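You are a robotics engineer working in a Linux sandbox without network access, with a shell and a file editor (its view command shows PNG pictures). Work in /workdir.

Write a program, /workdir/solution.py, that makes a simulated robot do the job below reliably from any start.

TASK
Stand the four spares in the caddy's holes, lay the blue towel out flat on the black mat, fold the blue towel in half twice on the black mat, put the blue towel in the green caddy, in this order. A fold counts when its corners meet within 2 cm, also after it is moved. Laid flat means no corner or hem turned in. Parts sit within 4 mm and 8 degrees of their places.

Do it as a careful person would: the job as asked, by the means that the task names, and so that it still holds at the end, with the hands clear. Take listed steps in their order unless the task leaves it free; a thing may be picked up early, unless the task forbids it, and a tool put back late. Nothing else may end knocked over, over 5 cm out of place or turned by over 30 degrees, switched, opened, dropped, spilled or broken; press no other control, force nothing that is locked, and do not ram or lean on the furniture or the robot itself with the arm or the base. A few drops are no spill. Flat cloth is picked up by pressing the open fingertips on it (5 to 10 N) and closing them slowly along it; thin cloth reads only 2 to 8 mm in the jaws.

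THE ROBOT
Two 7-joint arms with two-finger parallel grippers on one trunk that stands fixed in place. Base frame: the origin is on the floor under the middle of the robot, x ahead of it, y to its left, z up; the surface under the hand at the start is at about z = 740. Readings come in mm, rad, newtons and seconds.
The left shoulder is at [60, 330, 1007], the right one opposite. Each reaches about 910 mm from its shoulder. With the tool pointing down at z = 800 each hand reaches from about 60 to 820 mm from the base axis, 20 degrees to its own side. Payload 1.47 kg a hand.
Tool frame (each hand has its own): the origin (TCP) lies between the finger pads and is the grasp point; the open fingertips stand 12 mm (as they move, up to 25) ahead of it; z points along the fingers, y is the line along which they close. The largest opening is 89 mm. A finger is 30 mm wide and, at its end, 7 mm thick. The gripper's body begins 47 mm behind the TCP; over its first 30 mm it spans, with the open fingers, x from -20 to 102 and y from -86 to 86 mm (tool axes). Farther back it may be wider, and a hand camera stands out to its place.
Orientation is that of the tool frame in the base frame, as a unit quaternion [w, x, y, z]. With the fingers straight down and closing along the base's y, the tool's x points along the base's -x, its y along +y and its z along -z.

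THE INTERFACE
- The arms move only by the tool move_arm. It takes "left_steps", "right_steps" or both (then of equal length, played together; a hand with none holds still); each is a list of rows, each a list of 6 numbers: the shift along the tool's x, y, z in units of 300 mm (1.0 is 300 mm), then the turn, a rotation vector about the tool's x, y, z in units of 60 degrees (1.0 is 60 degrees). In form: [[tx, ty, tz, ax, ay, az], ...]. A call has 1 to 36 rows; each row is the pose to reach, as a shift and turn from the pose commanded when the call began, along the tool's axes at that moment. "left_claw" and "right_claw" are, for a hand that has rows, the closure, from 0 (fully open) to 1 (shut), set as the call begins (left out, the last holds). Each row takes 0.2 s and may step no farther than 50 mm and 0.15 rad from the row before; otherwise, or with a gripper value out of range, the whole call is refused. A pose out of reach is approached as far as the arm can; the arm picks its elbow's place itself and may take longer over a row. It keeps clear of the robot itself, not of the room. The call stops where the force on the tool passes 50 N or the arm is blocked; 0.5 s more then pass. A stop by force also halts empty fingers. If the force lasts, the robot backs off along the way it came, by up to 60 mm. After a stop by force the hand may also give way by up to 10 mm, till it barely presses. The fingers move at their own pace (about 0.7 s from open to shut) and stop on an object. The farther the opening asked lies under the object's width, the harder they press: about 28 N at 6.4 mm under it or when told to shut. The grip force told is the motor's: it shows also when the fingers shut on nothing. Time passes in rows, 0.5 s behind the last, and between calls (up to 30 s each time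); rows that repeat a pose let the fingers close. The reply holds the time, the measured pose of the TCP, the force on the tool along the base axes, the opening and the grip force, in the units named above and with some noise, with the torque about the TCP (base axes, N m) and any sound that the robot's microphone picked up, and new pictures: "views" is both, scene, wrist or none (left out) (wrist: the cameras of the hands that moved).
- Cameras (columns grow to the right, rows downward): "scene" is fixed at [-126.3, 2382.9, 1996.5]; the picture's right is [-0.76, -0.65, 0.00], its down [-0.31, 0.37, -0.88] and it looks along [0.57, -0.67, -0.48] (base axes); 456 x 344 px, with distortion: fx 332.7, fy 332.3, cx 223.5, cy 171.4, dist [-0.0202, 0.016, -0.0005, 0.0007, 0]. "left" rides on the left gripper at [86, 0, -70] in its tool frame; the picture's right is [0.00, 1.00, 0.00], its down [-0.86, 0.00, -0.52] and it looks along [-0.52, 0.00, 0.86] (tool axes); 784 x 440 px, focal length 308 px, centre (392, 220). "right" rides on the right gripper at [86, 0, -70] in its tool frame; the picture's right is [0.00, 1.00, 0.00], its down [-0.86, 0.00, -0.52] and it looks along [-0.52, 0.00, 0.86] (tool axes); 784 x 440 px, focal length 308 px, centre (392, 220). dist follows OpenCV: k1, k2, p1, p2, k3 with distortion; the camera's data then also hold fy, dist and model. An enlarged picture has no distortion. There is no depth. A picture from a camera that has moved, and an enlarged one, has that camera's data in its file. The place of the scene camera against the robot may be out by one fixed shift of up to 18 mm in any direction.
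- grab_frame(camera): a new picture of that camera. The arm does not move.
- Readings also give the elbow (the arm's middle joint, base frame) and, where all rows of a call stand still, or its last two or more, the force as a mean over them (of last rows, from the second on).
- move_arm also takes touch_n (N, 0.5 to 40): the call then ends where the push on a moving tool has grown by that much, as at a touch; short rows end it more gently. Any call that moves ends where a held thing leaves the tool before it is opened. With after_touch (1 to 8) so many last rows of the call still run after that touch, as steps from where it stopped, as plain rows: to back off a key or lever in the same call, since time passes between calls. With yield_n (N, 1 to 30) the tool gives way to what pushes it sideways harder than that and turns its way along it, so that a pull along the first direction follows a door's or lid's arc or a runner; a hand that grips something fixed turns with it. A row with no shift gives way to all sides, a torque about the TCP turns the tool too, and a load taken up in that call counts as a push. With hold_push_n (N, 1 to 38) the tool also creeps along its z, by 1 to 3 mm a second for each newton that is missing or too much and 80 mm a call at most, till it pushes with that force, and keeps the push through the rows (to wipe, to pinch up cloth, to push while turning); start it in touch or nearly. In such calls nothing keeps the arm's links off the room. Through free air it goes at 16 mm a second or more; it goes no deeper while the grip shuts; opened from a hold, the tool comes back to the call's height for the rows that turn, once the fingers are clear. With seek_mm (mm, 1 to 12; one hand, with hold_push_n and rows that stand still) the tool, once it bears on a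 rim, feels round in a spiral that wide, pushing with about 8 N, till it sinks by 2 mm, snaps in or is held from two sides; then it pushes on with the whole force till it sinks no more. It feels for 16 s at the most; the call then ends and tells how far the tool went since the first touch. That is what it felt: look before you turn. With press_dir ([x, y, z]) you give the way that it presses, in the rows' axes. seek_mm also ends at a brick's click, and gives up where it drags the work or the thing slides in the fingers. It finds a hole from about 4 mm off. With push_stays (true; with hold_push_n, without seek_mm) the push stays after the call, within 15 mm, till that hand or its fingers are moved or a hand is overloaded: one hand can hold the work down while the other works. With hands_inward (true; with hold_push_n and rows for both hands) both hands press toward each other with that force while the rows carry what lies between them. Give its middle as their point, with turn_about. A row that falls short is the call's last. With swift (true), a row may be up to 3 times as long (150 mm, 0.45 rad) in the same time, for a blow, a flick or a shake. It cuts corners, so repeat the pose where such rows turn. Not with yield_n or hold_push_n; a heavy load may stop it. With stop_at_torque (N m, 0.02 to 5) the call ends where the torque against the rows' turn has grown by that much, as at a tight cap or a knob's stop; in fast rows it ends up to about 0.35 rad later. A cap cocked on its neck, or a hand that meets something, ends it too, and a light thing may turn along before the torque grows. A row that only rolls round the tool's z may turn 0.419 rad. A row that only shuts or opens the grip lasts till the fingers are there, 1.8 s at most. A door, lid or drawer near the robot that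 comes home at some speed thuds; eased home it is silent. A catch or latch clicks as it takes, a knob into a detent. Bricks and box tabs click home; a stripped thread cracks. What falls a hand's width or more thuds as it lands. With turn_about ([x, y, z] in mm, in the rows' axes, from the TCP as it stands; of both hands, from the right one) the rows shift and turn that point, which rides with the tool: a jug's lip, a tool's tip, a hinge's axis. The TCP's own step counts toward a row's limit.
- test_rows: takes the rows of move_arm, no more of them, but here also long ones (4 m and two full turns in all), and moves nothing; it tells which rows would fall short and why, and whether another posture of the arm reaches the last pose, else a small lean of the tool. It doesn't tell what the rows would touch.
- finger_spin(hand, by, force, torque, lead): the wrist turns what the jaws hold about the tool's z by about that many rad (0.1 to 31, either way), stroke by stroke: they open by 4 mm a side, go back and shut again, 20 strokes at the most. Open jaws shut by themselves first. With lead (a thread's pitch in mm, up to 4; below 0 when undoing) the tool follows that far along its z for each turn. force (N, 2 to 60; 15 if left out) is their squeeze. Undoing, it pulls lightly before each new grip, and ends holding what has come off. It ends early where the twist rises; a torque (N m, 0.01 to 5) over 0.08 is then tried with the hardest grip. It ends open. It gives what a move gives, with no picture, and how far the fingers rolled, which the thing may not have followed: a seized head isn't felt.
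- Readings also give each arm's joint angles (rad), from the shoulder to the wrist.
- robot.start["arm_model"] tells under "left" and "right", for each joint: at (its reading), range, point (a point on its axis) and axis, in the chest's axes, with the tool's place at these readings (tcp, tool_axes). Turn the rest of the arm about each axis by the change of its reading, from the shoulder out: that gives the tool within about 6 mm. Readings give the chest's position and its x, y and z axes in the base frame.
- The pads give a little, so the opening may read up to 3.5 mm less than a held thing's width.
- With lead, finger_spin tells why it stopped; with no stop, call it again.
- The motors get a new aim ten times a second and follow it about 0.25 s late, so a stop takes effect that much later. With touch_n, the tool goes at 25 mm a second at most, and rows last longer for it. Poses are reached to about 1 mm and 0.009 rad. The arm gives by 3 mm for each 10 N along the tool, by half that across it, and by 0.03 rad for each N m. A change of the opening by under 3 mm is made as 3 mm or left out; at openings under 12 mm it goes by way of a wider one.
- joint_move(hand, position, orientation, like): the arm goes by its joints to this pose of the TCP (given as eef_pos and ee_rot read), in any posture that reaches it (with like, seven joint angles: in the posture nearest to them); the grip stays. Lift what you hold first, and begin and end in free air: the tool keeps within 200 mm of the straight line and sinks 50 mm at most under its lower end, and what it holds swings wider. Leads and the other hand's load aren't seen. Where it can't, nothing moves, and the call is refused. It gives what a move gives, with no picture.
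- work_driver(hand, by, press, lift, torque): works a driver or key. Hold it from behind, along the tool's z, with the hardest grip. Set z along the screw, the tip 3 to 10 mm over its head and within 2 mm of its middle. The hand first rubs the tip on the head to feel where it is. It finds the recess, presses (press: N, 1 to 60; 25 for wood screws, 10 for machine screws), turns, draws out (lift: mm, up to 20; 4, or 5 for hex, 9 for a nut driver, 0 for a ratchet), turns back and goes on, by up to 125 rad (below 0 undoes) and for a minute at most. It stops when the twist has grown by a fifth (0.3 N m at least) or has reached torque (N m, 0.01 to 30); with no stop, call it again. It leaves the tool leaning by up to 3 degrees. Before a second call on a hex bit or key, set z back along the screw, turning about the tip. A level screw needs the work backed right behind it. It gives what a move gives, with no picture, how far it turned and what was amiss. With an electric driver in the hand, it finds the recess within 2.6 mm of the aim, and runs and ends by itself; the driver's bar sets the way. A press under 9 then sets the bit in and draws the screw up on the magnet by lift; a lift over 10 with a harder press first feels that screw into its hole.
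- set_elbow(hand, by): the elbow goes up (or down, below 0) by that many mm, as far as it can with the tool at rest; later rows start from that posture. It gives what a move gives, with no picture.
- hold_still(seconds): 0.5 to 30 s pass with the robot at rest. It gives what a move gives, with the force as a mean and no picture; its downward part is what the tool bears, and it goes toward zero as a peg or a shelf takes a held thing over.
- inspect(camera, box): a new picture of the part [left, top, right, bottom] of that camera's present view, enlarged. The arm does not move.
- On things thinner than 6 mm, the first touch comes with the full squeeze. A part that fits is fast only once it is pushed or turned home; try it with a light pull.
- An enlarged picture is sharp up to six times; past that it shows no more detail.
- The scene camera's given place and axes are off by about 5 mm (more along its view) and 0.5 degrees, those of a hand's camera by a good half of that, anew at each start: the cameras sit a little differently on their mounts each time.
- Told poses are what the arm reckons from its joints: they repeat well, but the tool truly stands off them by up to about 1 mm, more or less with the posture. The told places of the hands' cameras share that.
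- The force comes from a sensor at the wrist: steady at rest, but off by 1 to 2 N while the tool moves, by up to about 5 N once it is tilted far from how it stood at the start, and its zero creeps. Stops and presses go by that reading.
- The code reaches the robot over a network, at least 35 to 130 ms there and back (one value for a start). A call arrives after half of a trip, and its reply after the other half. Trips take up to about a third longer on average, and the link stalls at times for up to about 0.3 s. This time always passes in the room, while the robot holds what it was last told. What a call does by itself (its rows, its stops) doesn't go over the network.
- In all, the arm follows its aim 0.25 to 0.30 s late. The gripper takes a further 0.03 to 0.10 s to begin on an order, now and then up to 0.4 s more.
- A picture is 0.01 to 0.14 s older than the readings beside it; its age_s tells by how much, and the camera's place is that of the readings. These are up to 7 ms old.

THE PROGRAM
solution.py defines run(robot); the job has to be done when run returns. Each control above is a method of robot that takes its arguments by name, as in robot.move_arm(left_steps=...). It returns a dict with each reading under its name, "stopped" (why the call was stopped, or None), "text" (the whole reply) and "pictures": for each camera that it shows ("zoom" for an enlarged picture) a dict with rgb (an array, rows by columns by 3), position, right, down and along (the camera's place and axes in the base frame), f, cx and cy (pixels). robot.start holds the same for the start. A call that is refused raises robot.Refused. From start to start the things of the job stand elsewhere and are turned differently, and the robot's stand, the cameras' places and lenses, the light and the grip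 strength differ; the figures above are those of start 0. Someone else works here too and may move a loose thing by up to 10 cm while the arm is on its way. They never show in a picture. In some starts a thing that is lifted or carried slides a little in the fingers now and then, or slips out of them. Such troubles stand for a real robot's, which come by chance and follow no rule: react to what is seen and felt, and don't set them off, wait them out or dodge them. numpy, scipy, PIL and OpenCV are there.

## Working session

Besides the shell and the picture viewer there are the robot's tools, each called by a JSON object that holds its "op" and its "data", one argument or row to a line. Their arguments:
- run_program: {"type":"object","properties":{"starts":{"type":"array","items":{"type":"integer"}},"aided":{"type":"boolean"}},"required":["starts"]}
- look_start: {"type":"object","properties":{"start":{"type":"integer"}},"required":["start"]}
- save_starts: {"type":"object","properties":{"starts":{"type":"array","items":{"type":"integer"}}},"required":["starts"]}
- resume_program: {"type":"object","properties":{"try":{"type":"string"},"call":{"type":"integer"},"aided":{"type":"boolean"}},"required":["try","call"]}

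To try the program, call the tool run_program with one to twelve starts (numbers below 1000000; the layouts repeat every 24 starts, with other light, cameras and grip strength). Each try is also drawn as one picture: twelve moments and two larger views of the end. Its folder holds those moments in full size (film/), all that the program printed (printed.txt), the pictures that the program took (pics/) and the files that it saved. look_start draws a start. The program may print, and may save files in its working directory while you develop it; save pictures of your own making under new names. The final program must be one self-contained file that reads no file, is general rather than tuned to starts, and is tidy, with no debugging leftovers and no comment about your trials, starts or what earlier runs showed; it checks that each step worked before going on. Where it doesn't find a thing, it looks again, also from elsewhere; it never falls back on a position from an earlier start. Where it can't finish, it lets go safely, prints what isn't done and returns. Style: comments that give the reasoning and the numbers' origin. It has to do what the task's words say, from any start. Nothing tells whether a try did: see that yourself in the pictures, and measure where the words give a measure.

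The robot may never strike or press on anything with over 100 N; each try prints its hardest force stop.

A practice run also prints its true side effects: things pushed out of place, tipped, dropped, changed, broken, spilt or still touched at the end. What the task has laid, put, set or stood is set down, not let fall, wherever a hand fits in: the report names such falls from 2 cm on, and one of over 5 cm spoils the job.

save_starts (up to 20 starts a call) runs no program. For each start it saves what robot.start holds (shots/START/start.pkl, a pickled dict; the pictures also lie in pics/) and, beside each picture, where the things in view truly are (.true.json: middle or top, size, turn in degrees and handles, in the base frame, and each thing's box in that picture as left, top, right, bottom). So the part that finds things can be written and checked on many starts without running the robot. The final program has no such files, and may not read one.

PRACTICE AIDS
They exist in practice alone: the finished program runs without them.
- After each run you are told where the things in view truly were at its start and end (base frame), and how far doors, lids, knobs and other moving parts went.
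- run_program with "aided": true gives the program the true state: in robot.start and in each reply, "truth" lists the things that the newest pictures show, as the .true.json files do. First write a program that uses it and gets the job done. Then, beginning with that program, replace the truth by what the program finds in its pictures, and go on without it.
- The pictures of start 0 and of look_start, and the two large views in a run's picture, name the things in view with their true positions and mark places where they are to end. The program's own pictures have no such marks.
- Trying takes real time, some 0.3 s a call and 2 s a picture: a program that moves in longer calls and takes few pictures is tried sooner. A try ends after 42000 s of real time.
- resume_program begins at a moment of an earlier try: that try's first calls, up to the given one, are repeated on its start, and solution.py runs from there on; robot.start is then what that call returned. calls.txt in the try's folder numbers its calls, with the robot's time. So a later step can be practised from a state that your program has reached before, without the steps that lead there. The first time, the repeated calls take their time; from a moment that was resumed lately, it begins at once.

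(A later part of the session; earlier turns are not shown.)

```bash
cd /workdir/src && cat d_3spread.py
```

```text
# ---------------------------------------------------------------------------------- spreading

def within_reach(spot):
    """Both fingertips are on the table, and the hand is clear of the caddy and of the rack at the left."""
    return spot[0] > 502 and -262 < spot[1] < 215


def trail(rig, mat, shape, held, margin):
    """Takes a heap up by its rim, far from where it was last held, and lays it down in a row."""
    hand = 'left' if shape.middle[1] > mat.centre[1] else 'right'
    spots = np.stack(np.meshgrid(np.arange(500., 900, 6), np.arange(-300., 300, 6)), -1).reshape(-1, 2)
    spots = [spot for spot in spots if within_reach(spot) and shape.depth(spot) > 20 + margin]
    away = np.mean(held, 0)[:2] if held else np.array([900., 300 * SIDE[hand]]) + DBG.get('jitter', 0)
    stand_by(rig, OTHER[hand])
    for spot in sorted(spots, key=lambda spot: -distance(spot, away)):
        axes = reach_down(rig, hand, spot, bearing(hand, spot))
        if axes is not None:
            pinch(rig, {hand: (spot, axes)})
            return lay_in_row(rig, hand)
    raise Setback('the towel is out of reach')


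def grips_at(rig, spots):
    """{hand: (spot, axes)} with the jaws closing across the line between two spots, if both hands get there.

    The ridge that they raise then runs from hand to hand, and the cloth hangs from it in one plane.
    """
    left, right = sorted(spots, key=lambda spot: -spot[1])
    # The wrists need 150 mm, and one hand cannot work behind the other.
    if left[1] - right[1] < max(0.5 * distance(left, right), 125):
        return None
    grips = {}
    for hand, spot in zip(HANDS, (left, right)):
        outward = heading_of(SIDE[hand] * (left - right))
        axes = reach_down(rig, hand, spot, outward)
        if axes is None and distance(left, right) > 300:       # there is room for a camera between the hands
            axes = reach_down(rig, hand, spot, wrap(outward + 180))
        if axes is None or not within_reach(spot):
            return None
        grips[hand] = spot, axes
    return grips if rig.room_between({hand: touching(*grip, PINCH) for hand, grip in grips.items()}) > 150 else None


def spot_near(shape, end, other, inward, margin, extra):
    """Where to pinch near one end of a line: on the line, or just inside it if it is a hem."""
    way = unit(other - end)
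    across = np.cross(UP, way) if inward is None else inward
    offsets = np.arange(-40 if inward is None else -8, 61, 2)
    for along in range(17 + margin + extra, 100, 3):  # at 17 mm the finger is on the cloth with its whole width
        point = end + along * way
        on = [offset for offset in offsets if shape.depth(point + offset * across) > 0]
        if len(on) > 18:
            # The outer finger goes 5 mm inside a hem.
            first = on[0] if inward is None or on[0] > offsets[0] else 0
            spot = point + across * min(first + PINCH / 2 + 5 + margin if inward is not None else 10, (first + on[-1]) / 2)
            if within_reach(spot):
                return spot
    return end + 40 * way


def best_grips(rig, shape, held, margin):
    """Where the two hands should take the towel next, and the hem that this is, if it is one.

    What hung lowest at the last lay is a true corner and lies open; where it was held it may be
    bunched. Held by a hem that starts at such a corner, all the rest of the towel hangs free.
    """
    def freshness(corner):
        return min(150, *(distance(corner.tip[:2], point[:2]) for point in held))

    hems = [shape.hem_from(corner, way) for corner in shape.corners if corner.square and freshness(corner) > 90
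            for way in (1, -1)]
    # Held by a short hem, the towel would only come to lie lengthwise, with its long hems out of reach.
    hems = [hem for hem in hems if not (hem.whole and distance(hem.start, hem.end) < WIDTH + 12)]
    DBG['hems'] = hems  #DBG
    pairs = sorted((pair for pair in combinations(shape.corners, 2) if max(map(freshness, pair)) > 90),
                   key=lambda pair: -distance(pair[0].tip, pair[1].tip) - sum(map(freshness, pair)) / 2)
    for line in sorted(hems, key=lambda hem: -hem.merit) + [Hem(a.tip, b.tip, None, False, 0) for a, b in pairs]:
        # A long hem that is too short has a side turned in, which a pinch at its very end would clamp.
        extra = 38 * (line.whole and distance(line.start, line.end) < LENGTH - 14)
        note('line', None if line.inward is None else line.whole, distance(line.start, line.end), extra)  #DBG
        grips = grips_at(rig, [spot_near(shape, *ends, line.inward, margin, extra)
                               for ends in ((line.start, line.end), (line.end, line.start))])
        if grips:
            return grips, line
    return None, None


def hang(rig, bench, grips):
    """Lifts the towel by two spots, shakes it and pulls it taut; returns the span of the hands."""
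    pinch(rig, grips)
    rig.move(abreast(rig, front_of(bench, 65), distance(*map(rig.position, HANDS)) - 20, (110, 370, 10)))
    span = stretch(rig, DIAGONAL)
    rig.move(abreast(rig, front_of(bench, 65), span - 15, (110, 370, 10)))
    shake(rig, HANDS)
    if DBG.get('scene'): scene('hung')  #DBG
    return stretch(rig, DIAGONAL)


def draw_on(rig, bench, span, whole):
    """Draws the hanging towel on over the table's edge, which strokes its lower corners open."""
    note('draw on')  #DBG
    # A long hem is held with a span of 320 mm. Any more has to stay off the caddy, any less within reach.
    base = front_of(bench, abs(span - 320) / 2)
    # From a whole hem the full width hangs down; from any other line, less.
    end = WIDTH + 15 if whole else WIDTH - 15
    rig.move(abreast(rig, base, span, (-60, 370, 0), (-60, 90, 0)), rest=2)
    rig.move(abreast(rig, base, span, (end - 90, 60, 8), (end, 34, 17 if whole else 10)), step=25)
    check_cloth(rig, HANDS)
    return release(rig, HANDS)


def far_corners(shape):
    """{hand: corner} for the two corners that are farthest from the robot."""
    corners = sorted(shape.corners, key=lambda corner: -corner.point[0])[:2]
    if len(corners) < 2:
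        raise Setback('the towel shows no corners')
    return dict(zip(HANDS, sorted(corners, key=lambda corner: -corner.point[1])))


def lay_flat(rig, bench, span):
    """Lays the towel down from its far hem toward the robot.

    The pinch has folded the held hem, so that is let go just past the table's edge, where it
    drops open. Then the towel is slid back on to the mat.
    """
    note('lay flat')  #DBG
    base = front_of(bench)
    rig.move(abreast(rig, base, span, (323, 290, 35), (323, 250, 35)), rest=2)
    rig.move(abreast(rig, base, span, (128, 80, 5), (-25, 55, 0), (-25, 26, 0)), step=25)
    check_cloth(rig, HANDS)
    release(rig, HANDS)
    mat = bench.mat
    corners = far_corners(look_at_towel(rig, mat))
    spots = {hand: corner.tip - [14, 36 * SIDE[hand], 0] for hand, corner in corners.items()}
    apart = distance(*spots.values())
    goals = {hand: mat.point(WIDTH + 5 - mat.length / 2, SIDE[hand] * apart / 2, CLOTH) for hand in HANDS}
    drag(rig, spots, goals)
    return list(goals.values())


def lies_flat(shape, mat):
    """Whether the towel is open, on the mat and crosswise. A hem turned in by 15 mm takes 4 percent off the area."""
    tips = [corner.tip for corner in shape.corners]
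    return (shape.area > 0.99 and len(tips) == 4 and all(corner.sharp for corner in shape.corners)
            and mat.holds(tips, 5).all() and Box.around(tips).width > LENGTH - 20)


def spread(rig, bench, held):
    """Lays the towel out again and again, each time by better spots, till it is flat; returns its shape."""
    misses, lays, laid = 0, 0, False
    for _ in range(DBG.get('rounds', 40)):
        shape = look_at_towel(rig, bench.mat)
        note('area', shape.area * 100, TRUTH.get('blue towel', {}).get('lies_open', 0) * 100, [(int(c.angle), int(c.gap)) for c in shape.corners], 'real', time.time() - DBG['t0'])  #DBG
        DBG.setdefault('areas', []).append(int(shape.area * 100))  #DBG
        if lies_flat(shape, bench.mat):
            return shape
        try:
            # Cloth keeps its creases, so the same fault may come back each time; then it is bunched up anew.
            margin, afresh = 4 * (misses % 4), not held or misses > 3 or lays > 11
            grips, line = (None, None) if afresh else best_grips(rig, shape, held, margin)
            if grips is None:
                held, lays, laid = trail(rig, bench.mat, shape, held, margin), 0, False
            else:
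                lays += 1
                show_grips(shape, grips)  #DBG
                span = hang(rig, bench, grips)
                # If laying it flat has just failed, it is turned over, to be taken by its other hem.
                whole = line.whole and span > LENGTH - 50
                laid = whole and not laid
                held = lay_flat(rig, bench, span) if laid else draw_on(rig, bench, span, whole)
            misses = 0
        except Setback as setback:
            held, misses = recover(rig, bench, setback) or held, misses + 1
    raise Setback('the towel would not lie flat')
```

```bash
cd /workdir/src && cat d_4fold.py
```

```text
# ---------------------------------------------------------------------------------- folding

# The second fold needs a grip on both layers, and a pinch takes only the upper one. So the first
# fold is laid with its near side just over the table's edge, where it can be taken by its faces.
OVERHANG = 28

# How large perfect folds look. On the black mat the blur adds 2 mm all round, and a drooping side loses 8.
HALF, QUARTER, STOWED = (246.5, 181), (127, 181), (123, 177)
# The corners part by twice the slack. The task allows 20 mm, but the pile's height takes some of
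# that, so the early tries are held to 12.
SLACKS = (6, 6, 6, 7, 7, 8, 9, 10)


def look_closely(rig, point, layers):
    """The rectangle round the folded towel, heading away from the robot."""
    stand_by(rig, 'left')
    for offset in ELSEWHERE / 2:
        rig.posture('right', looking(at_height(point, MAT + 300) - [40, 0, 0] + offset))
        rig.grip('right', WIDE)
        shape = find_towel(rig.view('right'), around(point, 420), MAT + 2.5 * layers)
        if shape is not None:
            box = Box.around(shape.outline)
            keep(shape.view, 'close'); towel(); note('box', box, shape.area * LENGTH * WIDTH / box.length / box.width * 100); gaps('fold%d' % (layers // 2))  #DBG
            return box
    raise Setback('the towel is not to be seen')


def check_fold(box, size, slack):
    """A fold line that is off the middle by the slack makes the outline that much larger; a crumple, smaller."""
    over = np.array([box.length, box.width]) - size
    if over.max() > slack or over.min() < -2 * slack:
        raise Setback(f'the fold came out {box.length:.0f} by {box.width:.0f} mm')


def fold_once(rig, bench, shape):
    """Pinches up the towel's short middle line, so that its halves hang side by side, and lays them down."""
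    corners = sorted((corner.point for corner in shape.corners), key=lambda point: point[0])
    near, far = np.mean(corners[:2], 0), np.mean(corners[2:], 0)
    way = unit(far - near)
    # One hand works behind the other; with these leans the arms' middles stay 150 mm apart.
    # A leaning finger touches with its near edge, so the two spots are not equally far in.
    leans = {'right': 15, 'left': 28}
    spots = {'right': far - 25 * way, 'left': near + 8 * way}
    pinch(rig, {hand: (spots[hand], tool(heading_of(way), leans[hand])) for hand in leans})
    xs = {hand: bench.edge - OVERHANG + 0.98 * (rig.position(hand) - near) @ way for hand in HANDS}
    hems = bench.mat.centre[1] + LENGTH / 4

    def routes(*stages):
        return {hand: [(np.array([xs[hand], hems - right, MAT + height]), turn([1, 0, 0], tilt) @ tool(0, leans[hand]))
                       for right, height, tilt in stages] for hand in HANDS}

    rig.rise(HANDS, 175)
    rig.move(routes((-60, 230, 0)), rest=4)
    # The hems touch the mat at a height of 190 mm. The hands keep moving on from before that,
    # so that both hems trail and neither is rolled under.
    rig.move(routes((-45, 196, 0), (-5, 176, 0)), step=10)
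    towel('trailing')  #DBG
    rig.move(routes((85, 90, 8), (LENGTH / 2 - 5, 38, 15)), step=20)
    check_cloth(rig, HANDS)
    release(rig, HANDS)
    return look_closely(rig, np.array([bench.edge + 100, hems - LENGTH / 4]), 2)


def by_faces(hand, tip, pitch, opening=0.):
    """The pose with the lower fingertip at `tip`, the fingers pointing ahead and `pitch` below level.

    The cameras are outward. The wrist gets straight at a pitch of 57 degrees; with cos 57 = 0.55 of
    the arm's bearing as its slant, the hand is then in the arm's plane and the forearm need not turn over.
    """
    slant = 0.55 * bearing(hand, (540, tip[1]))
    axes = turn([0, 1, 0], pitch) @ turn(UP, slant) @ tool(0, 90, -90 * SIDE[hand])
    return np.array(tip, float) - axes @ [0, -SIDE[hand] * opening / 2, finger_length(opening)], axes


def bending_up(hand, y):
    """Two poses between which the wrist goes from bent down to bent up within the arm's plane."""
    return [outstretched(hand, (x, y, MAT + height), lean, -90 * SIDE[hand]) for x, height, lean in ((500, 230, 15), (460, 130, 55))]


LEVEL = 29                               # any nearer to level, the forearm meets the trunk


def take_near_side(rig, edge, ys):
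    """Scoops up the side that droops over the table's edge at {hand: y} and grips it."""
    def routes(hands, *stages):
        return {hand: [by_faces(hand, (edge - back, ys[hand], TABLE + 2 + up), LEVEL, opening) for back, up, opening in stages]
                for hand in hands}

    for hand in ('right', 'left'):
        rig.posture(hand, bending_up(hand, ys[hand])[0])
    rig.move({hand: bending_up(hand, ys[hand]) + route for hand, route in routes(HANDS, (50, 40, 75)).items()}, 75)
    hands = HANDS
    for gap in (8, 11, 5):
        rig.move(routes(hands, (50, -42, 75)), 75)
        # Drawing back as it rises, a finger straightens the cloth rather than rucking it.
        rig.move(routes(hands, (gap, -42, 75), (gap, -28, 75), (gap + 7, 0, 75)), step=5, touch_n=4)
        note('scooped', gap, rig.stopped)  #DBG
        if not rig.stopped:
            for opening in (50, 25, 0):
                rig.move(routes(hands, (gap + 7, 0, opening)), opening, rest=2)
            note('held', [rig.opening(hand) for hand in HANDS], why(rig), rig.reply['right_elbow']); towel()  #DBG
            hands = [hand for hand in hands if not EMPTY < rig.opening(hand) < 6]     # a crumpled corner reads 10 mm
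            if not hands:
                return
            rig.move(routes(hands, (gap + 7, 0, 25)), 25, rest=2)
        rig.move(routes(hands, (55, -10, 25)), step=15)
    raise Setback('the side at the edge could not be gripped')


# The way of the fingertips in the second fold: the part of the way across, the height and the hands'
# pitch. The arc is flattened to 90 mm from 107, to leave the other half in peace.
TURN_OVER = ((0.02, 25, 35), (0.12, 58, 45), (0.3, 82, 58), (0.5, 90, 70), (0.7, 80, 80), (0.88, 52, 88), (1, 16, 94))
FLAP = 28                                # how far the hems fall on beyond the fingertips when they are let go


def fold_again(rig, bench, half):
    """Turns the near half over on to the far half by its two corners."""
    across = {hand: SIDE[hand] * (LENGTH / 4 - 16) for hand in HANDS}
    starts = {hand: np.array([bench.edge - 10, half.point(-100, across[hand])[1], TABLE + 2]) for hand in HANDS}
    ends = {hand: half.point(half.length / 2 - 1 - FLAP, across[hand] + 3, TABLE + 2) for hand in HANDS}
    try:
        take_near_side(rig, bench.edge, {hand: starts[hand][1] for hand in HANDS})
        rig.move({hand: [by_faces(hand, starts[hand] + part * (ends[hand] - starts[hand]) + up * UP, pitch)
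                         for part, up, pitch in TURN_OVER] for hand in HANDS}, step=15, rest=1)
        towel('landed')  #DBG
        check_cloth(rig, HANDS)
    except Setback:
        rig.grip(HANDS, 14)
        rig.move({hand: [(rig.position(hand) - 25 * rig.axes(hand)[:, 2], None), *bending_up(hand, starts[hand][1])[::-1]]
                  for hand in HANDS})
        rig.grip(HANDS, WIDE)
        raise
    # Going on ahead, the near fingers stroke the hems down.
    rig.grip(HANDS, 20)
    rig.move({hand: [by_faces(hand, ends[hand] + [ahead, 0, up], pitch) for ahead, up, pitch in ((25, 22, 85), (25, 100, 70))]
              for hand in HANDS}, step=15)
    return look_closely(rig, half.point(WIDTH / 4), 4)


def curled_corners(pile):
    """Where to press the two corners that have drooped over the table's edge, and now curl up."""
    return [pile.point(pile.length / 2 - 16, side * (pile.width / 2 - 16)) for side in (-1, 1)]


def compartment_of(caddy):
    """The caddy's floor, from its near wall to its block."""
    return Box(caddy.box.point(-27), caddy.box.heading, caddy.box.length - 64, caddy.box.width - 8)


def carry(rig, pile, floor):
    """Takes the folded towel by its closed side and lays it in the caddy, the open side first."""
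    inward = toward(pile.heading)
    scrape(rig, pile.point(-pile.length / 2), inward)
    if rig.opening('right') < 4.5:                    # four layers read 6.4 to 7.6 mm
        raise Setback('the hand has only a part of the folded towel')
    axes = tool(floor.heading)

    def route(*stages):
        return {'right': [(floor.point(ahead, left, CADDY_FLOOR + finger_length(0) + height), axes)
                          for ahead, left, height in stages]}

    # Hanging free, the layers would spread. So the open side trails all the way: round a bend on the mat,
    # in which the corners are on the outside, and then over the caddy's rim.
    pivot = at_height(rig.position('right'), MAT + finger_length(0) + 20) + 45 * toward(pile.heading - 90)
    rig.move({'right': [(pivot + 45 * toward(pile.heading + 90 + angle), tool(pile.heading - 90 + angle))
                        for angle in range(0, 91, 15)]}, step=12)
    towel('turned'); keep(rig.view('right'), 'over')  #DBG
    rim = floor.width / 2
    rig.move(route((-15, rim + 85, 20), (-10, rim + 50, 42)), step=10)
    towel('before'); keep(rig.view('right'), 'over')  #DBG
    rig.move(route((-5, rim - 15, 42)), step=10)
    towel('on rim'); keep(rig.view('right'), 'over')  #DBG
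    rig.move(route((0, rim - 50, 28), (5, -22, 14)), step=10)
    towel('laid'); keep(rig.view('right'), 'over3')  #DBG
    check_cloth(rig, ['right'])
    rig.move(route((5, -34, 14)), 50, rest=3)
    rig.rise('right', 70)


def look_into(rig, floor):
    """The towel's shape in the caddy, or None."""
    rig.posture('right', looking(floor.point(-40, 0, MAT + 300)))
    rig.grip('right', WIDE)
    shape = find_towel(rig.view('right'), floor._replace(width=floor.width + 60), CADDY_FLOOR + 10)
    if shape: keep(shape.view, 'in'); towel(); note('box', Box.around(shape.outline, 90)); gaps('in')  #DBG
    return shape


def fetch_back(rig, floor):
    """Takes the towel out of the caddy again, if it is there; returns where it was let go."""
    shape = look_into(rig, floor)
    if shape is None:
        return None
    spots = [floor.point(ahead, left) for ahead in range(-60, 41, 10) for left in range(-30, 31, 10)]
    pinch(rig, {'right': (max(spots, key=shape.depth), tool(floor.heading + 90))})
    rig.move({'right': (at_height(rig.position('right'), MAT + 360), None)})
    return lay_in_row(rig, 'right')


def stow(rig, pile, floor):
    """Lays the folded towel in the caddy and flattens the arch that the grip leaves; returns its outline."""
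    def outline():
        shape = look_into(rig, floor)
        if shape is None or not floor.holds(shape.outline, 2).all():
            raise Setback('the towel is not wholly in the caddy')
        return Box.around(shape.outline, floor.heading + 90)

    carry(rig, pile, floor)
    pile = outline()
    pat(rig, [pile.point(40 - pile.length / 2, left) for left in (0, 45, -45)] + curled_corners(pile))
    return outline()


def do_towel(rig, bench, done):
    """Spreads, folds and stows the towel; whatever goes wrong after the spreading, it starts afresh."""
    held, floor = None, None
    for slack in SLACKS:
        done[1:] = []
        try:
            held, floor = floor and fetch_back(rig, floor) or held, None
        except Setback as setback:
            recover(rig, bench, setback)
            continue
        shape = spread(rig, bench, held)
        done.append(STEPS[1])
        try:
            half = fold_once(rig, bench, shape)
            check_fold(half, HALF, slack)
            pile = fold_again(rig, bench, half)
            check_fold(pile, QUARTER, slack)
            pat(rig, curled_corners(pile))
            done.append(STEPS[2])
            floor = compartment_of(search(rig, find_caddy, 'the caddy'))
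            note('floor', floor)  #DBG
            check_fold(stow(rig, pile, floor), STOWED, slack)
            done.append(STEPS[3])
            return
        except Setback as setback:
            held = recover(rig, bench, setback) or [bench.mat.point(bench.mat.length / 2)]
    raise Setback('the towel would not stay folded')


# ---------------------------------------------------------------------------------- the job

STEPS = ('standing the spares in the caddy', 'laying the towel flat', 'folding the towel twice',
         'putting the towel in the caddy')


def run(robot):
    rig, done = Rig(robot), []
    try:
        bench = set_up(rig)
        missing = stand_spares(rig, bench.mat)
        if missing:                                   # the towel would be spread over them
            raise Setback(f'the {" and the ".join(missing)} could not be seated')
        done.append(STEPS[0])
        do_towel(rig, bench, done)
        print('The job is done.')
    except Setback as setback:                        # each step has already freed the hands
        print(f'Giving up: {setback}. Not done: {", ".join(STEPS[len(done):])}.')
    finally: say(DBG.get('areas'), [g for g in DBG.get('gaps', []) if g[0] != 'p']); dbg_end()  #DBG
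```

```bash
cd /workdir/src && cat dbg.py x1.py x2.py x3.py; cat ../dev/lg.py; nproc; free -g
```

```text
# ---- development hooks
import time, pickle
np.set_printoptions(precision=1, suppress=True, linewidth=200)
TRUTH = {}; DBG = dict(n=0, calls=0, elbow=0, t0=time.time(), verbose=False, rig=None, log=[])
def dbg_truth(reply, count=0):
    DBG['calls'] += count
    for t in reply.get('truth', None) or []:
        TRUTH[t['name'] + ('T' if 'top' in t else '')] = t
def dbg_call(rig, control):
    DBG['rig'] = rig; DBG['calls'] += 1; dbg_truth(rig.reply)
    e = rig.reply['right_elbow'][1]
    if e < -385 and e < DBG['elbow'] - 3: DBG['elbow'] = e; note('ELBOW', e, rig.position('right'))
    if DBG['verbose']: note(control, *[(rig.position(h), rig.opening(h), np.round(rig.reply[h + '_joint angles'], 1).tolist()) for h in HANDS], str(rig.stopped)[:60])
def say(*a):
    print('%.0f' % (DBG['rig'].reply['clock'] if DBG['rig'] else 0), *[round(float(x), 1) if isinstance(x, (float, np.floating)) else x for x in a])
def note(*a):
    with open('notes.txt', 'a') as f: print('%.0f #%d' % (DBG['rig'].reply['clock'] if DBG['rig'] else 0, DBG['calls']), *[round(float(x), 1) if isinstance(x, (float, np.floating)) else x for x in a], file=f)
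def corners():
    t = TRUTH.get('blue towel'); return t and np.array(t['own_corners'])
def towel(tag=''):
    c = corners()
    if c is not None: note('TOWEL', tag, c.astype(int).tolist(), int(TRUTH['blue towel']['top_z']))
def keep(view, name='', marks=(), lines=(), true=True):
    o = np.ascontiguousarray(view.rgb.clip(0, 255).astype(np.uint8)[:, :, ::-1])
    for p in marks: cv2.circle(o, tuple(map(int, view.pixels(p))), 4, (0, 255, 255), 1)
    for l in lines: cv2.polylines(o, [view.pixels(l).astype(np.int32)], True, (0, 255, 0), 1)
    if true and corners() is not None:
        for i, p in enumerate(corners()):
            q = tuple(map(int, np.clip(view.pixels(p), -99, 999))); cv2.circle(o, q, 2, (0, 0, 255), 1); cv2.putText(o, str(i), (q[0] + 4, q[1]), 0, 0.45, (0, 0, 255))
    DBG['n'] += 1; cv2.putText(o, '%d %s t=%.0f' % (DBG['n'], name, DBG['rig'].reply['clock'] if DBG['rig'] else 0), (10, 22), 0, 0.7, (0, 255, 0), 2)
    cv2.imwrite('top%03d.png' % DBG['n'], o)
    DBG['log'].append((name, view.eye, view.axes, view.rgb.clip(0, 255).astype(np.uint8), dict(TRUTH), (view.focal, view.middle)))
def scene(name='', at=(590, -20, 950.), size=330):
    robot = DBG['rig'].robot
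    if 'sview' not in DBG:
        p = robot.start.get('pictures', {}).get('scene')
        if p is None: p = robot.grab_frame(camera='scene')['pictures']['scene']; DBG['calls'] += 1
        DBG['sview'] = View(p)
    v = DBG['sview']; u = v.pixels(at); k = v.focal * size / distance(at, v.eye)
    r = robot.inspect(camera='scene', box=[int(u[0] - k * 1.3), int(u[1] - k), int(min(456, u[0] + k * 1.3)), int(u[1] + k)]); dbg_truth(r, 1); keep(View(r['pictures']['zoom']), name); towel(name)
def dbg_end():
    pickle.dump(DBG['log'], open('log.pkl', 'wb')); say('real', time.time() - DBG['t0'])
ARM={'left': {'at': [0.47717, -0.08604, 0.0384, 2.06123, 0.00349, 1.16658, -2.62759], 'range': [[-3.05433, 3.05433], [-2.02458, 2.05949], [-3.05433, 3.05433], [-0.05236, 3.15905], [-3.05433, 3.05433], [-1.65806, 3.10669], [-3.05433, 3.05433]], 'point': [[60.0, 330.0, 0.0], [60.0, 330.0, 0.0], [37.6, 341.6, 291.9], [83.2, 315.8, 296.4], [383.8, 145.7, 232.9], [383.8, 145.7, 232.9], [449.9, 108.4, 135.8]], 'axis': [[0.0, 0.0, -1.0], [0.4592, 0.8883, 0.0], [0.0763, -0.0394, -0.9963], [0.4928, 0.8701, 0.0033], [-0.8005, 0.4519, 0.3936], [0.4916, 0.8708, 0.0], [0.0002, -0.0002, 1.0]], 'slides': [False, False, False, False, False, False, False], 'tcp': [449.9, 108.4, -14.0], 'tool_axes': [[-1.0, 0.0, 0.0002], [0.0, 1.0, 0.0002], [-0.0002, 0.0002, -1.0]]}, 'right': {'at': [-1.53135, -0.50702, 1.34809, 1.95913, 0.51103, 1.33884, 2.79846], 'range': [[-3.05433, 3.05433], [-2.02458, 2.05949], [-3.05433, 3.05433], [-0.05236, 3.15905], [-3.05433, 3.05433], [-1.65806, 3.10669], [-3.05433, 3.05433]], 'point': [[60.0, -330.0, 0.0], [60.0, -330.0, 0.0], [54.4, -187.8, 256.1], [105.9, -195.9, 261.8], [447.2, -277.6, 248.2], [447.2, -277.6, 248.2], [518.7, -302.8, 151.1]], 'axis': [[0.0, 0.0, 1.0], [0.9992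, 0.0395, 0.0], [-0.0192, 0.4852, 0.8742], [0.1871, 0.8606, -0.4736], [0.9163, -0.3267, -0.2318], [0.3364, 0.9417, 0.0024], [-0.001, 0.003, -1.0]], 'slides': [False, False, False, False, False, False, False], 'tcp': [518.5, -302.4, 1.3], 'tool_axes': [[-1.0, -0.0001, 0.001], [-0.0001, 1.0, 0.003], [-0.001, 0.003, -1.0]]}, 'chest': [0.1, -0.1, 1007.1]}
def dbg_start(robot):
    robot.start.setdefault('arm_model', ARM); robot.start.setdefault('chest position', ARM['chest']); dbg_truth(robot.start)

def resumed(robot, setup=None):
    rig = Rig(robot); DBG['rig'] = rig
    if setup:
        note('SETUP', repr(setup))
        rig.shift = {h: np.array(v) for h, v in setup['shift'].items()}; rig.gains = {h: np.array(v) for h, v in setup['gains'].items()}
        return rig, Bench(Box(np.array(setup['mat'][0]), *setup['mat'][1:]), 480.)
    rig.reply = robot.hold_still(seconds=0.5); rig.grip(HANDS, WIDE); DBG['calls'] += 3
    robot.start['pictures'] = {h: robot.grab_frame(camera=h)['pictures'][h] for h in HANDS}
    return rig, set_up(rig)
LAYOUTS={0: [450, 108, 993], 1: [438, 150, 1000], 2: [380, 98, 1082], 3: [454, 89, 1003], 4: [451, 103, 1027], 5: [446, 125, 1059], 6: [432, 165, 1026], 7: [434, 160, 1036], 8: [382, 90, 1074], 9: [366, 138, 1079], 10: [382, 84, 1070], 11: [492, 89, 1039], 12: [376, 108, 1070], 13: [372, 124, 1080], 14: [446, 123, 1058], 15: [440, 145, 1003], 16: [383, 84, 1084], 17: [445, 127, 1018], 18: [451, 103, 1027], 19: [452, 99, 1052], 20: [442, 136, 1036], 21: [448, 115, 980], 22: [384, 78, 1083], 23: [438, 149, 1040]}
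def layout(robot): return min(LAYOUTS, key=lambda k: distance(LAYOUTS[k], robot.start['left_eef_pos']))

def resumed_any(robot):
    """SETUPS: {clock: (name, setup)}"""
    name, setup = SETUPS[min(SETUPS, key=lambda c: abs(c - robot.start['clock']))]
    DBG['name'] = name; return resumed(robot, setup)

def show_grips(shape, grips):
    p = 'top%03d.png' % DBG['n']; o = cv2.imread(p); P = lambda q: tuple(map(int, shape.view.pixels(q)))
    for h, (q, R) in grips.items():
        q = at_height(q, CLOTH)
        for sg in (1, -1): cv2.line(o, P(q + sg * 24 * R[:, 1] + 15 * R[:, 0]), P(q + sg * 24 * R[:, 1] - 15 * R[:, 0]), (255, 0, 255), 2)
    cv2.imwrite(p, o)

def zoom(rig, hand, name, box=(232, 100, 552, 340)):
    r = rig.robot.inspect(camera=hand, box=list(box)); dbg_truth(r, 1); keep(View(r['pictures']['zoom'], rig.shift[hand], rig.gains[hand]), name); towel(name)
def gaps(tag):
    c = corners()
    if c is None: return
    pairs = ((0, 3), (1, 2)) if tag == 'fold1' else list(combinations(range(4), 2))
    g = max(distance(c[a], c[b]) for a, b in pairs); h = max(distance(c[a, :2], c[b, :2]) for a, b in pairs)
    note('GAP', tag, g, h, (c - c.mean(0)).astype(int).tolist()); DBG.setdefault('gaps', []).append('%s %d/%d' % (tag, g, h))
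def why(rig):
    odd = [l for l in rig.reply['text'].split(chr(10)) if not l.startswith(('clock', 'left_', 'right_', 'chest', 'left joints', 'right joints', 'truth'))]
    return [(rig.position(h), rig.joints(h).round(1).tolist()) for h in HANDS], odd

def ordered():
    """true corners NL NR FL FR (as they lay flat)"""
    c = corners()
    if 'order' not in DBG: DBG['order'] = sorted(range(4), key=lambda k: (c[k, 0] > c[:, 0].mean(), -c[k, 1]))
    return c[DBG['order']]
def state(tag):
    c = ordered(); note('ST', tag, 'N', (c[0] - c[1]).astype(int).tolist(), 'F', (c[2] - c[3]).astype(int).tolist(), c.astype(int).tolist())
def zoom_at(rig, hand, point, half, name):
    p, R = rig.pose(hand); l = np.radians(LOOK_DOWN)
    A = R @ np.array([[0, 1, 0], [-np.cos(l), 0, -np.sin(l)], [-np.sin(l), 0, np.cos(l)]]).T
    q = (point - p - R @ CAMERA) @ A; u = np.array([392, 220]) + 308 * q[:2] / q[2]; k = 308 * half / q[2]
    box = [int(max(0, u[0] - k)), int(max(0, u[1] - k)), int(min(784, u[0] + k)), int(min(440, u[1] + k))]
    if box[2] - box[0] < 8 or box[3] - box[1] < 8: return
    r = rig.robot.inspect(camera=hand, box=box); dbg_truth(r, 1); v = View(r['pictures']['zoom'], rig.shift[hand], rig.gains[hand]); keep(v, name); return v
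def slide(rig, spot, shift, force=3):
    axes = tool(0, 12 * (distance(spot[:2], SHOULDER['right']) > 670))
    pose = touching(spot, axes, 0)
    rig.move({'right': [raised(pose, 90), raised(pose, 30)]}, 0)
    rig.move({'right': raised(pose, 3)}, step=5, touch_n=force)
    push = dict(hold_push_n=force, press_dir=(axes.T @ -UP).tolist())
    rig.play({'right': [rig.pose('right')] * 2}, **push); state('pressed')
    rig.move({'right': (rig.position('right') + at_height(shift, 0), None)}, step=4, **push); state('slid')
    rig.rise('right', 70); state('free')

def run(robot):
    rig, bench = resumed_any(robot)
    try:
        shape = look_at_towel(rig, bench.mat); state('flat')
        c = ordered()
        for p in c: zoom_at(rig, 'right', p, 60, 'corner')
        off = np.array([0, 12, 0.])
        shape.corners = [Corner(0, p + off, p + off, 90) for p in c]
        half = fold_once(rig, bench, shape); state('fold1')
        c = ordered()
        for k in (1, 3):
            rig.move({'right': looking(at_height(c[k], MAT + 220) + [0, 40, 0])}, rest=2)
            zoom_at(rig, 'right', c[k] - [0, 20, 0], 60, 'pair')
        for k, inward in ((2, [-25, -15, 0]), (0, [48, -15, 0])):
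            c = ordered(); slide(rig, c[k] + inward, c[k + 1] - c[k])
        look_closely(rig, half.centre, 2)
        c = ordered()
        for k in (1, 3):
            rig.move({'right': looking(at_height(c[k], MAT + 220) + [0, 40, 0])}, rest=2)
            zoom_at(rig, 'right', c[k] - [0, 20, 0], 60, 'pair')
        c = ordered(); slide(rig, c[2] + [-25, -15, 0], np.array([12, 0, 0.]))
        c = ordered(); slide(rig, c[0] + [48, -15, 0], np.array([-12, 0, 0.]))
        look_closely(rig, half.centre, 2)
    except Setback as e: say('SETBACK', e)
    finally: say(DBG.get('gaps')); dbg_end()
def observe(rig, point, name, half=45):
    zoom_at(rig, 'left', point, half, name); gaps(name); note(name, rig.opening('right'), rig.reply['right_ft_force'], rig.stopped)

def observer(rig, point):
    R = tool(-90, 52, 90); R = turn(UP, -90 - heading_of(R @ [-.52, 0, .86])) @ R
    p, _ = looking(at_height(point, MAT + 125) + [0, 230, 0], R); note('obs', p)
    rig.posture('left', (p + [0, 0, 100], tool(-70, 10, 90)))
    rig.move({'left': (p, R)}, WIDE, rest=1)

def run(robot):
    rig, bench = resumed_any(robot)
    try:
        half = look_closely(rig, np.array([580., -75]), 2)
        pile = fold_again(rig, bench, half)
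        pat(rig, curled_corners(pile))
        pile = look_closely(rig, pile.centre, 4); note('PILE')
        E = pile.point(-pile.length / 2 + 1.5)
        observer(rig, E); observe(rig, E, 'side')
        P = 42
        def at(ahead, up, opening): return by_faces('right', E + [ahead, 0, up], P, opening)
        rig.posture('right', bending_up('right', E[1])[0])
        rig.move({'right': bending_up('right', E[1]) + [at(-25, 60, 80), at(-25, 25, 80)]}, 80, rest=2); observe(rig, E, 'near')
        rig.move({'right': at(-25, 0, 80)}, step=3, touch_n=2); observe(rig, E, 'touch')
        h = rig.position('right')[2] - at(0, 0, 80)[0][2]; note('h', h)
        zoom_at(rig, 'right', E, 45, 'own')
        rig.move({'right': at(12, h + 0.7, 80)}, step=5, rest=1); observe(rig, E, 'pushed')
        rig.move({'right': at(16, h + 20, 80)}, step=5, rest=1); observe(rig, E, 'lifted')
        rig.move({'right': at(36, h + 2, 80)}, step=5, rest=1); observe(rig, E, 'slid')
        rig.move({'right': at(38, h + 20, 40)}, 40, rest=2)
        rig.move({'right': at(40, h + 35, 0)}, 0, rest=2); observe(rig, E, 'shut')
    except Setback as e: say('SETBACK', e)
    finally: say(DBG.get('gaps')); dbg_end()
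def observe(rig, point, name, half=55):
    zoom_at(rig, 'left', point, half, name); gaps(name); note(name, rig.opening('right'), rig.reply['right_ft_force'], rig.stopped)

def observer(rig, point):
    R = tool(-90, 60, 0)
    p, _ = looking(at_height(point, MAT + 165) + [0, 330, 0], R); note('obs', p)
    rig.posture('left', (p + [0, 0, 100], tool(-70, 10, 0)))
    rig.move({'left': (p, R)}, WIDE, rest=1)

def run(robot):
    global SCRAPE, zoom
    rig, bench = resumed_any(robot)
    try:
        pile = Box(np.array([643.2, -74.2, 743. ]), 1.7, 133.8, 185.)
        E = pile.point(-pile.length / 2)
        observer(rig, E)
        zoom = lambda rig, hand, name: observe(rig, E + [25, 40, 10], name)
        SCRAPE = 38; DBG['watch'] = (38, 28, 18)
        scrape(rig, E, toward(pile.heading)); zoom(rig, 0, 'held')
        rig.move({'right': (rig.position('right') + [-60, 0, 0], None)}, step=10); observe(rig, E + [0, 40, 10], 'drawn', 70)
        rig.move({'right': (rig.position('right') + [-10, 0, 30], None)}, step=10); observe(rig, E + [0, 40, 10], 'up', 70)
        rig.move({'right': (rig.position('right') + [-10, 0, -30], None)}, step=10); observe(rig, E + [0, 40, 10], 'down', 70)
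    except Setback as e: say('SETBACK', e)
    finally: say(DBG.get('gaps')); dbg_end()
import pickle,glob,numpy as np,cv2
for f in ('a_base','b_find','c_spares','d_1see','d_2handle','d_3spread','dbg'): exec(open('/workdir/src/%s.py'%f).read())
note=keep=towel=scene=lambda *a,**k:None
mat=Box(np.array([690,-85,MAT]),0,370,390)
def views(pat,name='towel'):
    for d in sorted(d for p in pat.split(',') for d in glob.glob(f'/workdir/runs/{p}*')):
        try: L=pickle.load(open(d+'/log.pkl','rb'))
        except Exception: continue
        for i,l in enumerate(L):
            n,eye,A,rgb,tr=l[:5]
            if n==name:
                f,c=l[5] if len(l)>5 else (308,(392,220))
                yield d[-11:].split('/')[-1].replace('_start','.')+'/%d'%(i+1),View(dict(right=A[:,0],down=A[:,1],along=A[:,2],position=eye,f=f,cx=c[0],cy=c[1],rgb=rgb)),tr
AREA=mat._replace(centre=mat.point(0, 90), length=mat.length + 160, width=mat.width + 270)
def sheet(ims,cols):
    ims=list(ims)
    while len(ims)%cols: ims.append(ims[0]*0)
    cv2.imwrite('/tmp/a.png',np.vstack([np.hstack(ims[i:i+cols]) for i in range(0,len(ims),cols)]))
2
               total        used        free      shared  buff/cache   available
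Mem:               3           0           2           0           1           3
Swap:              0           0           0
```

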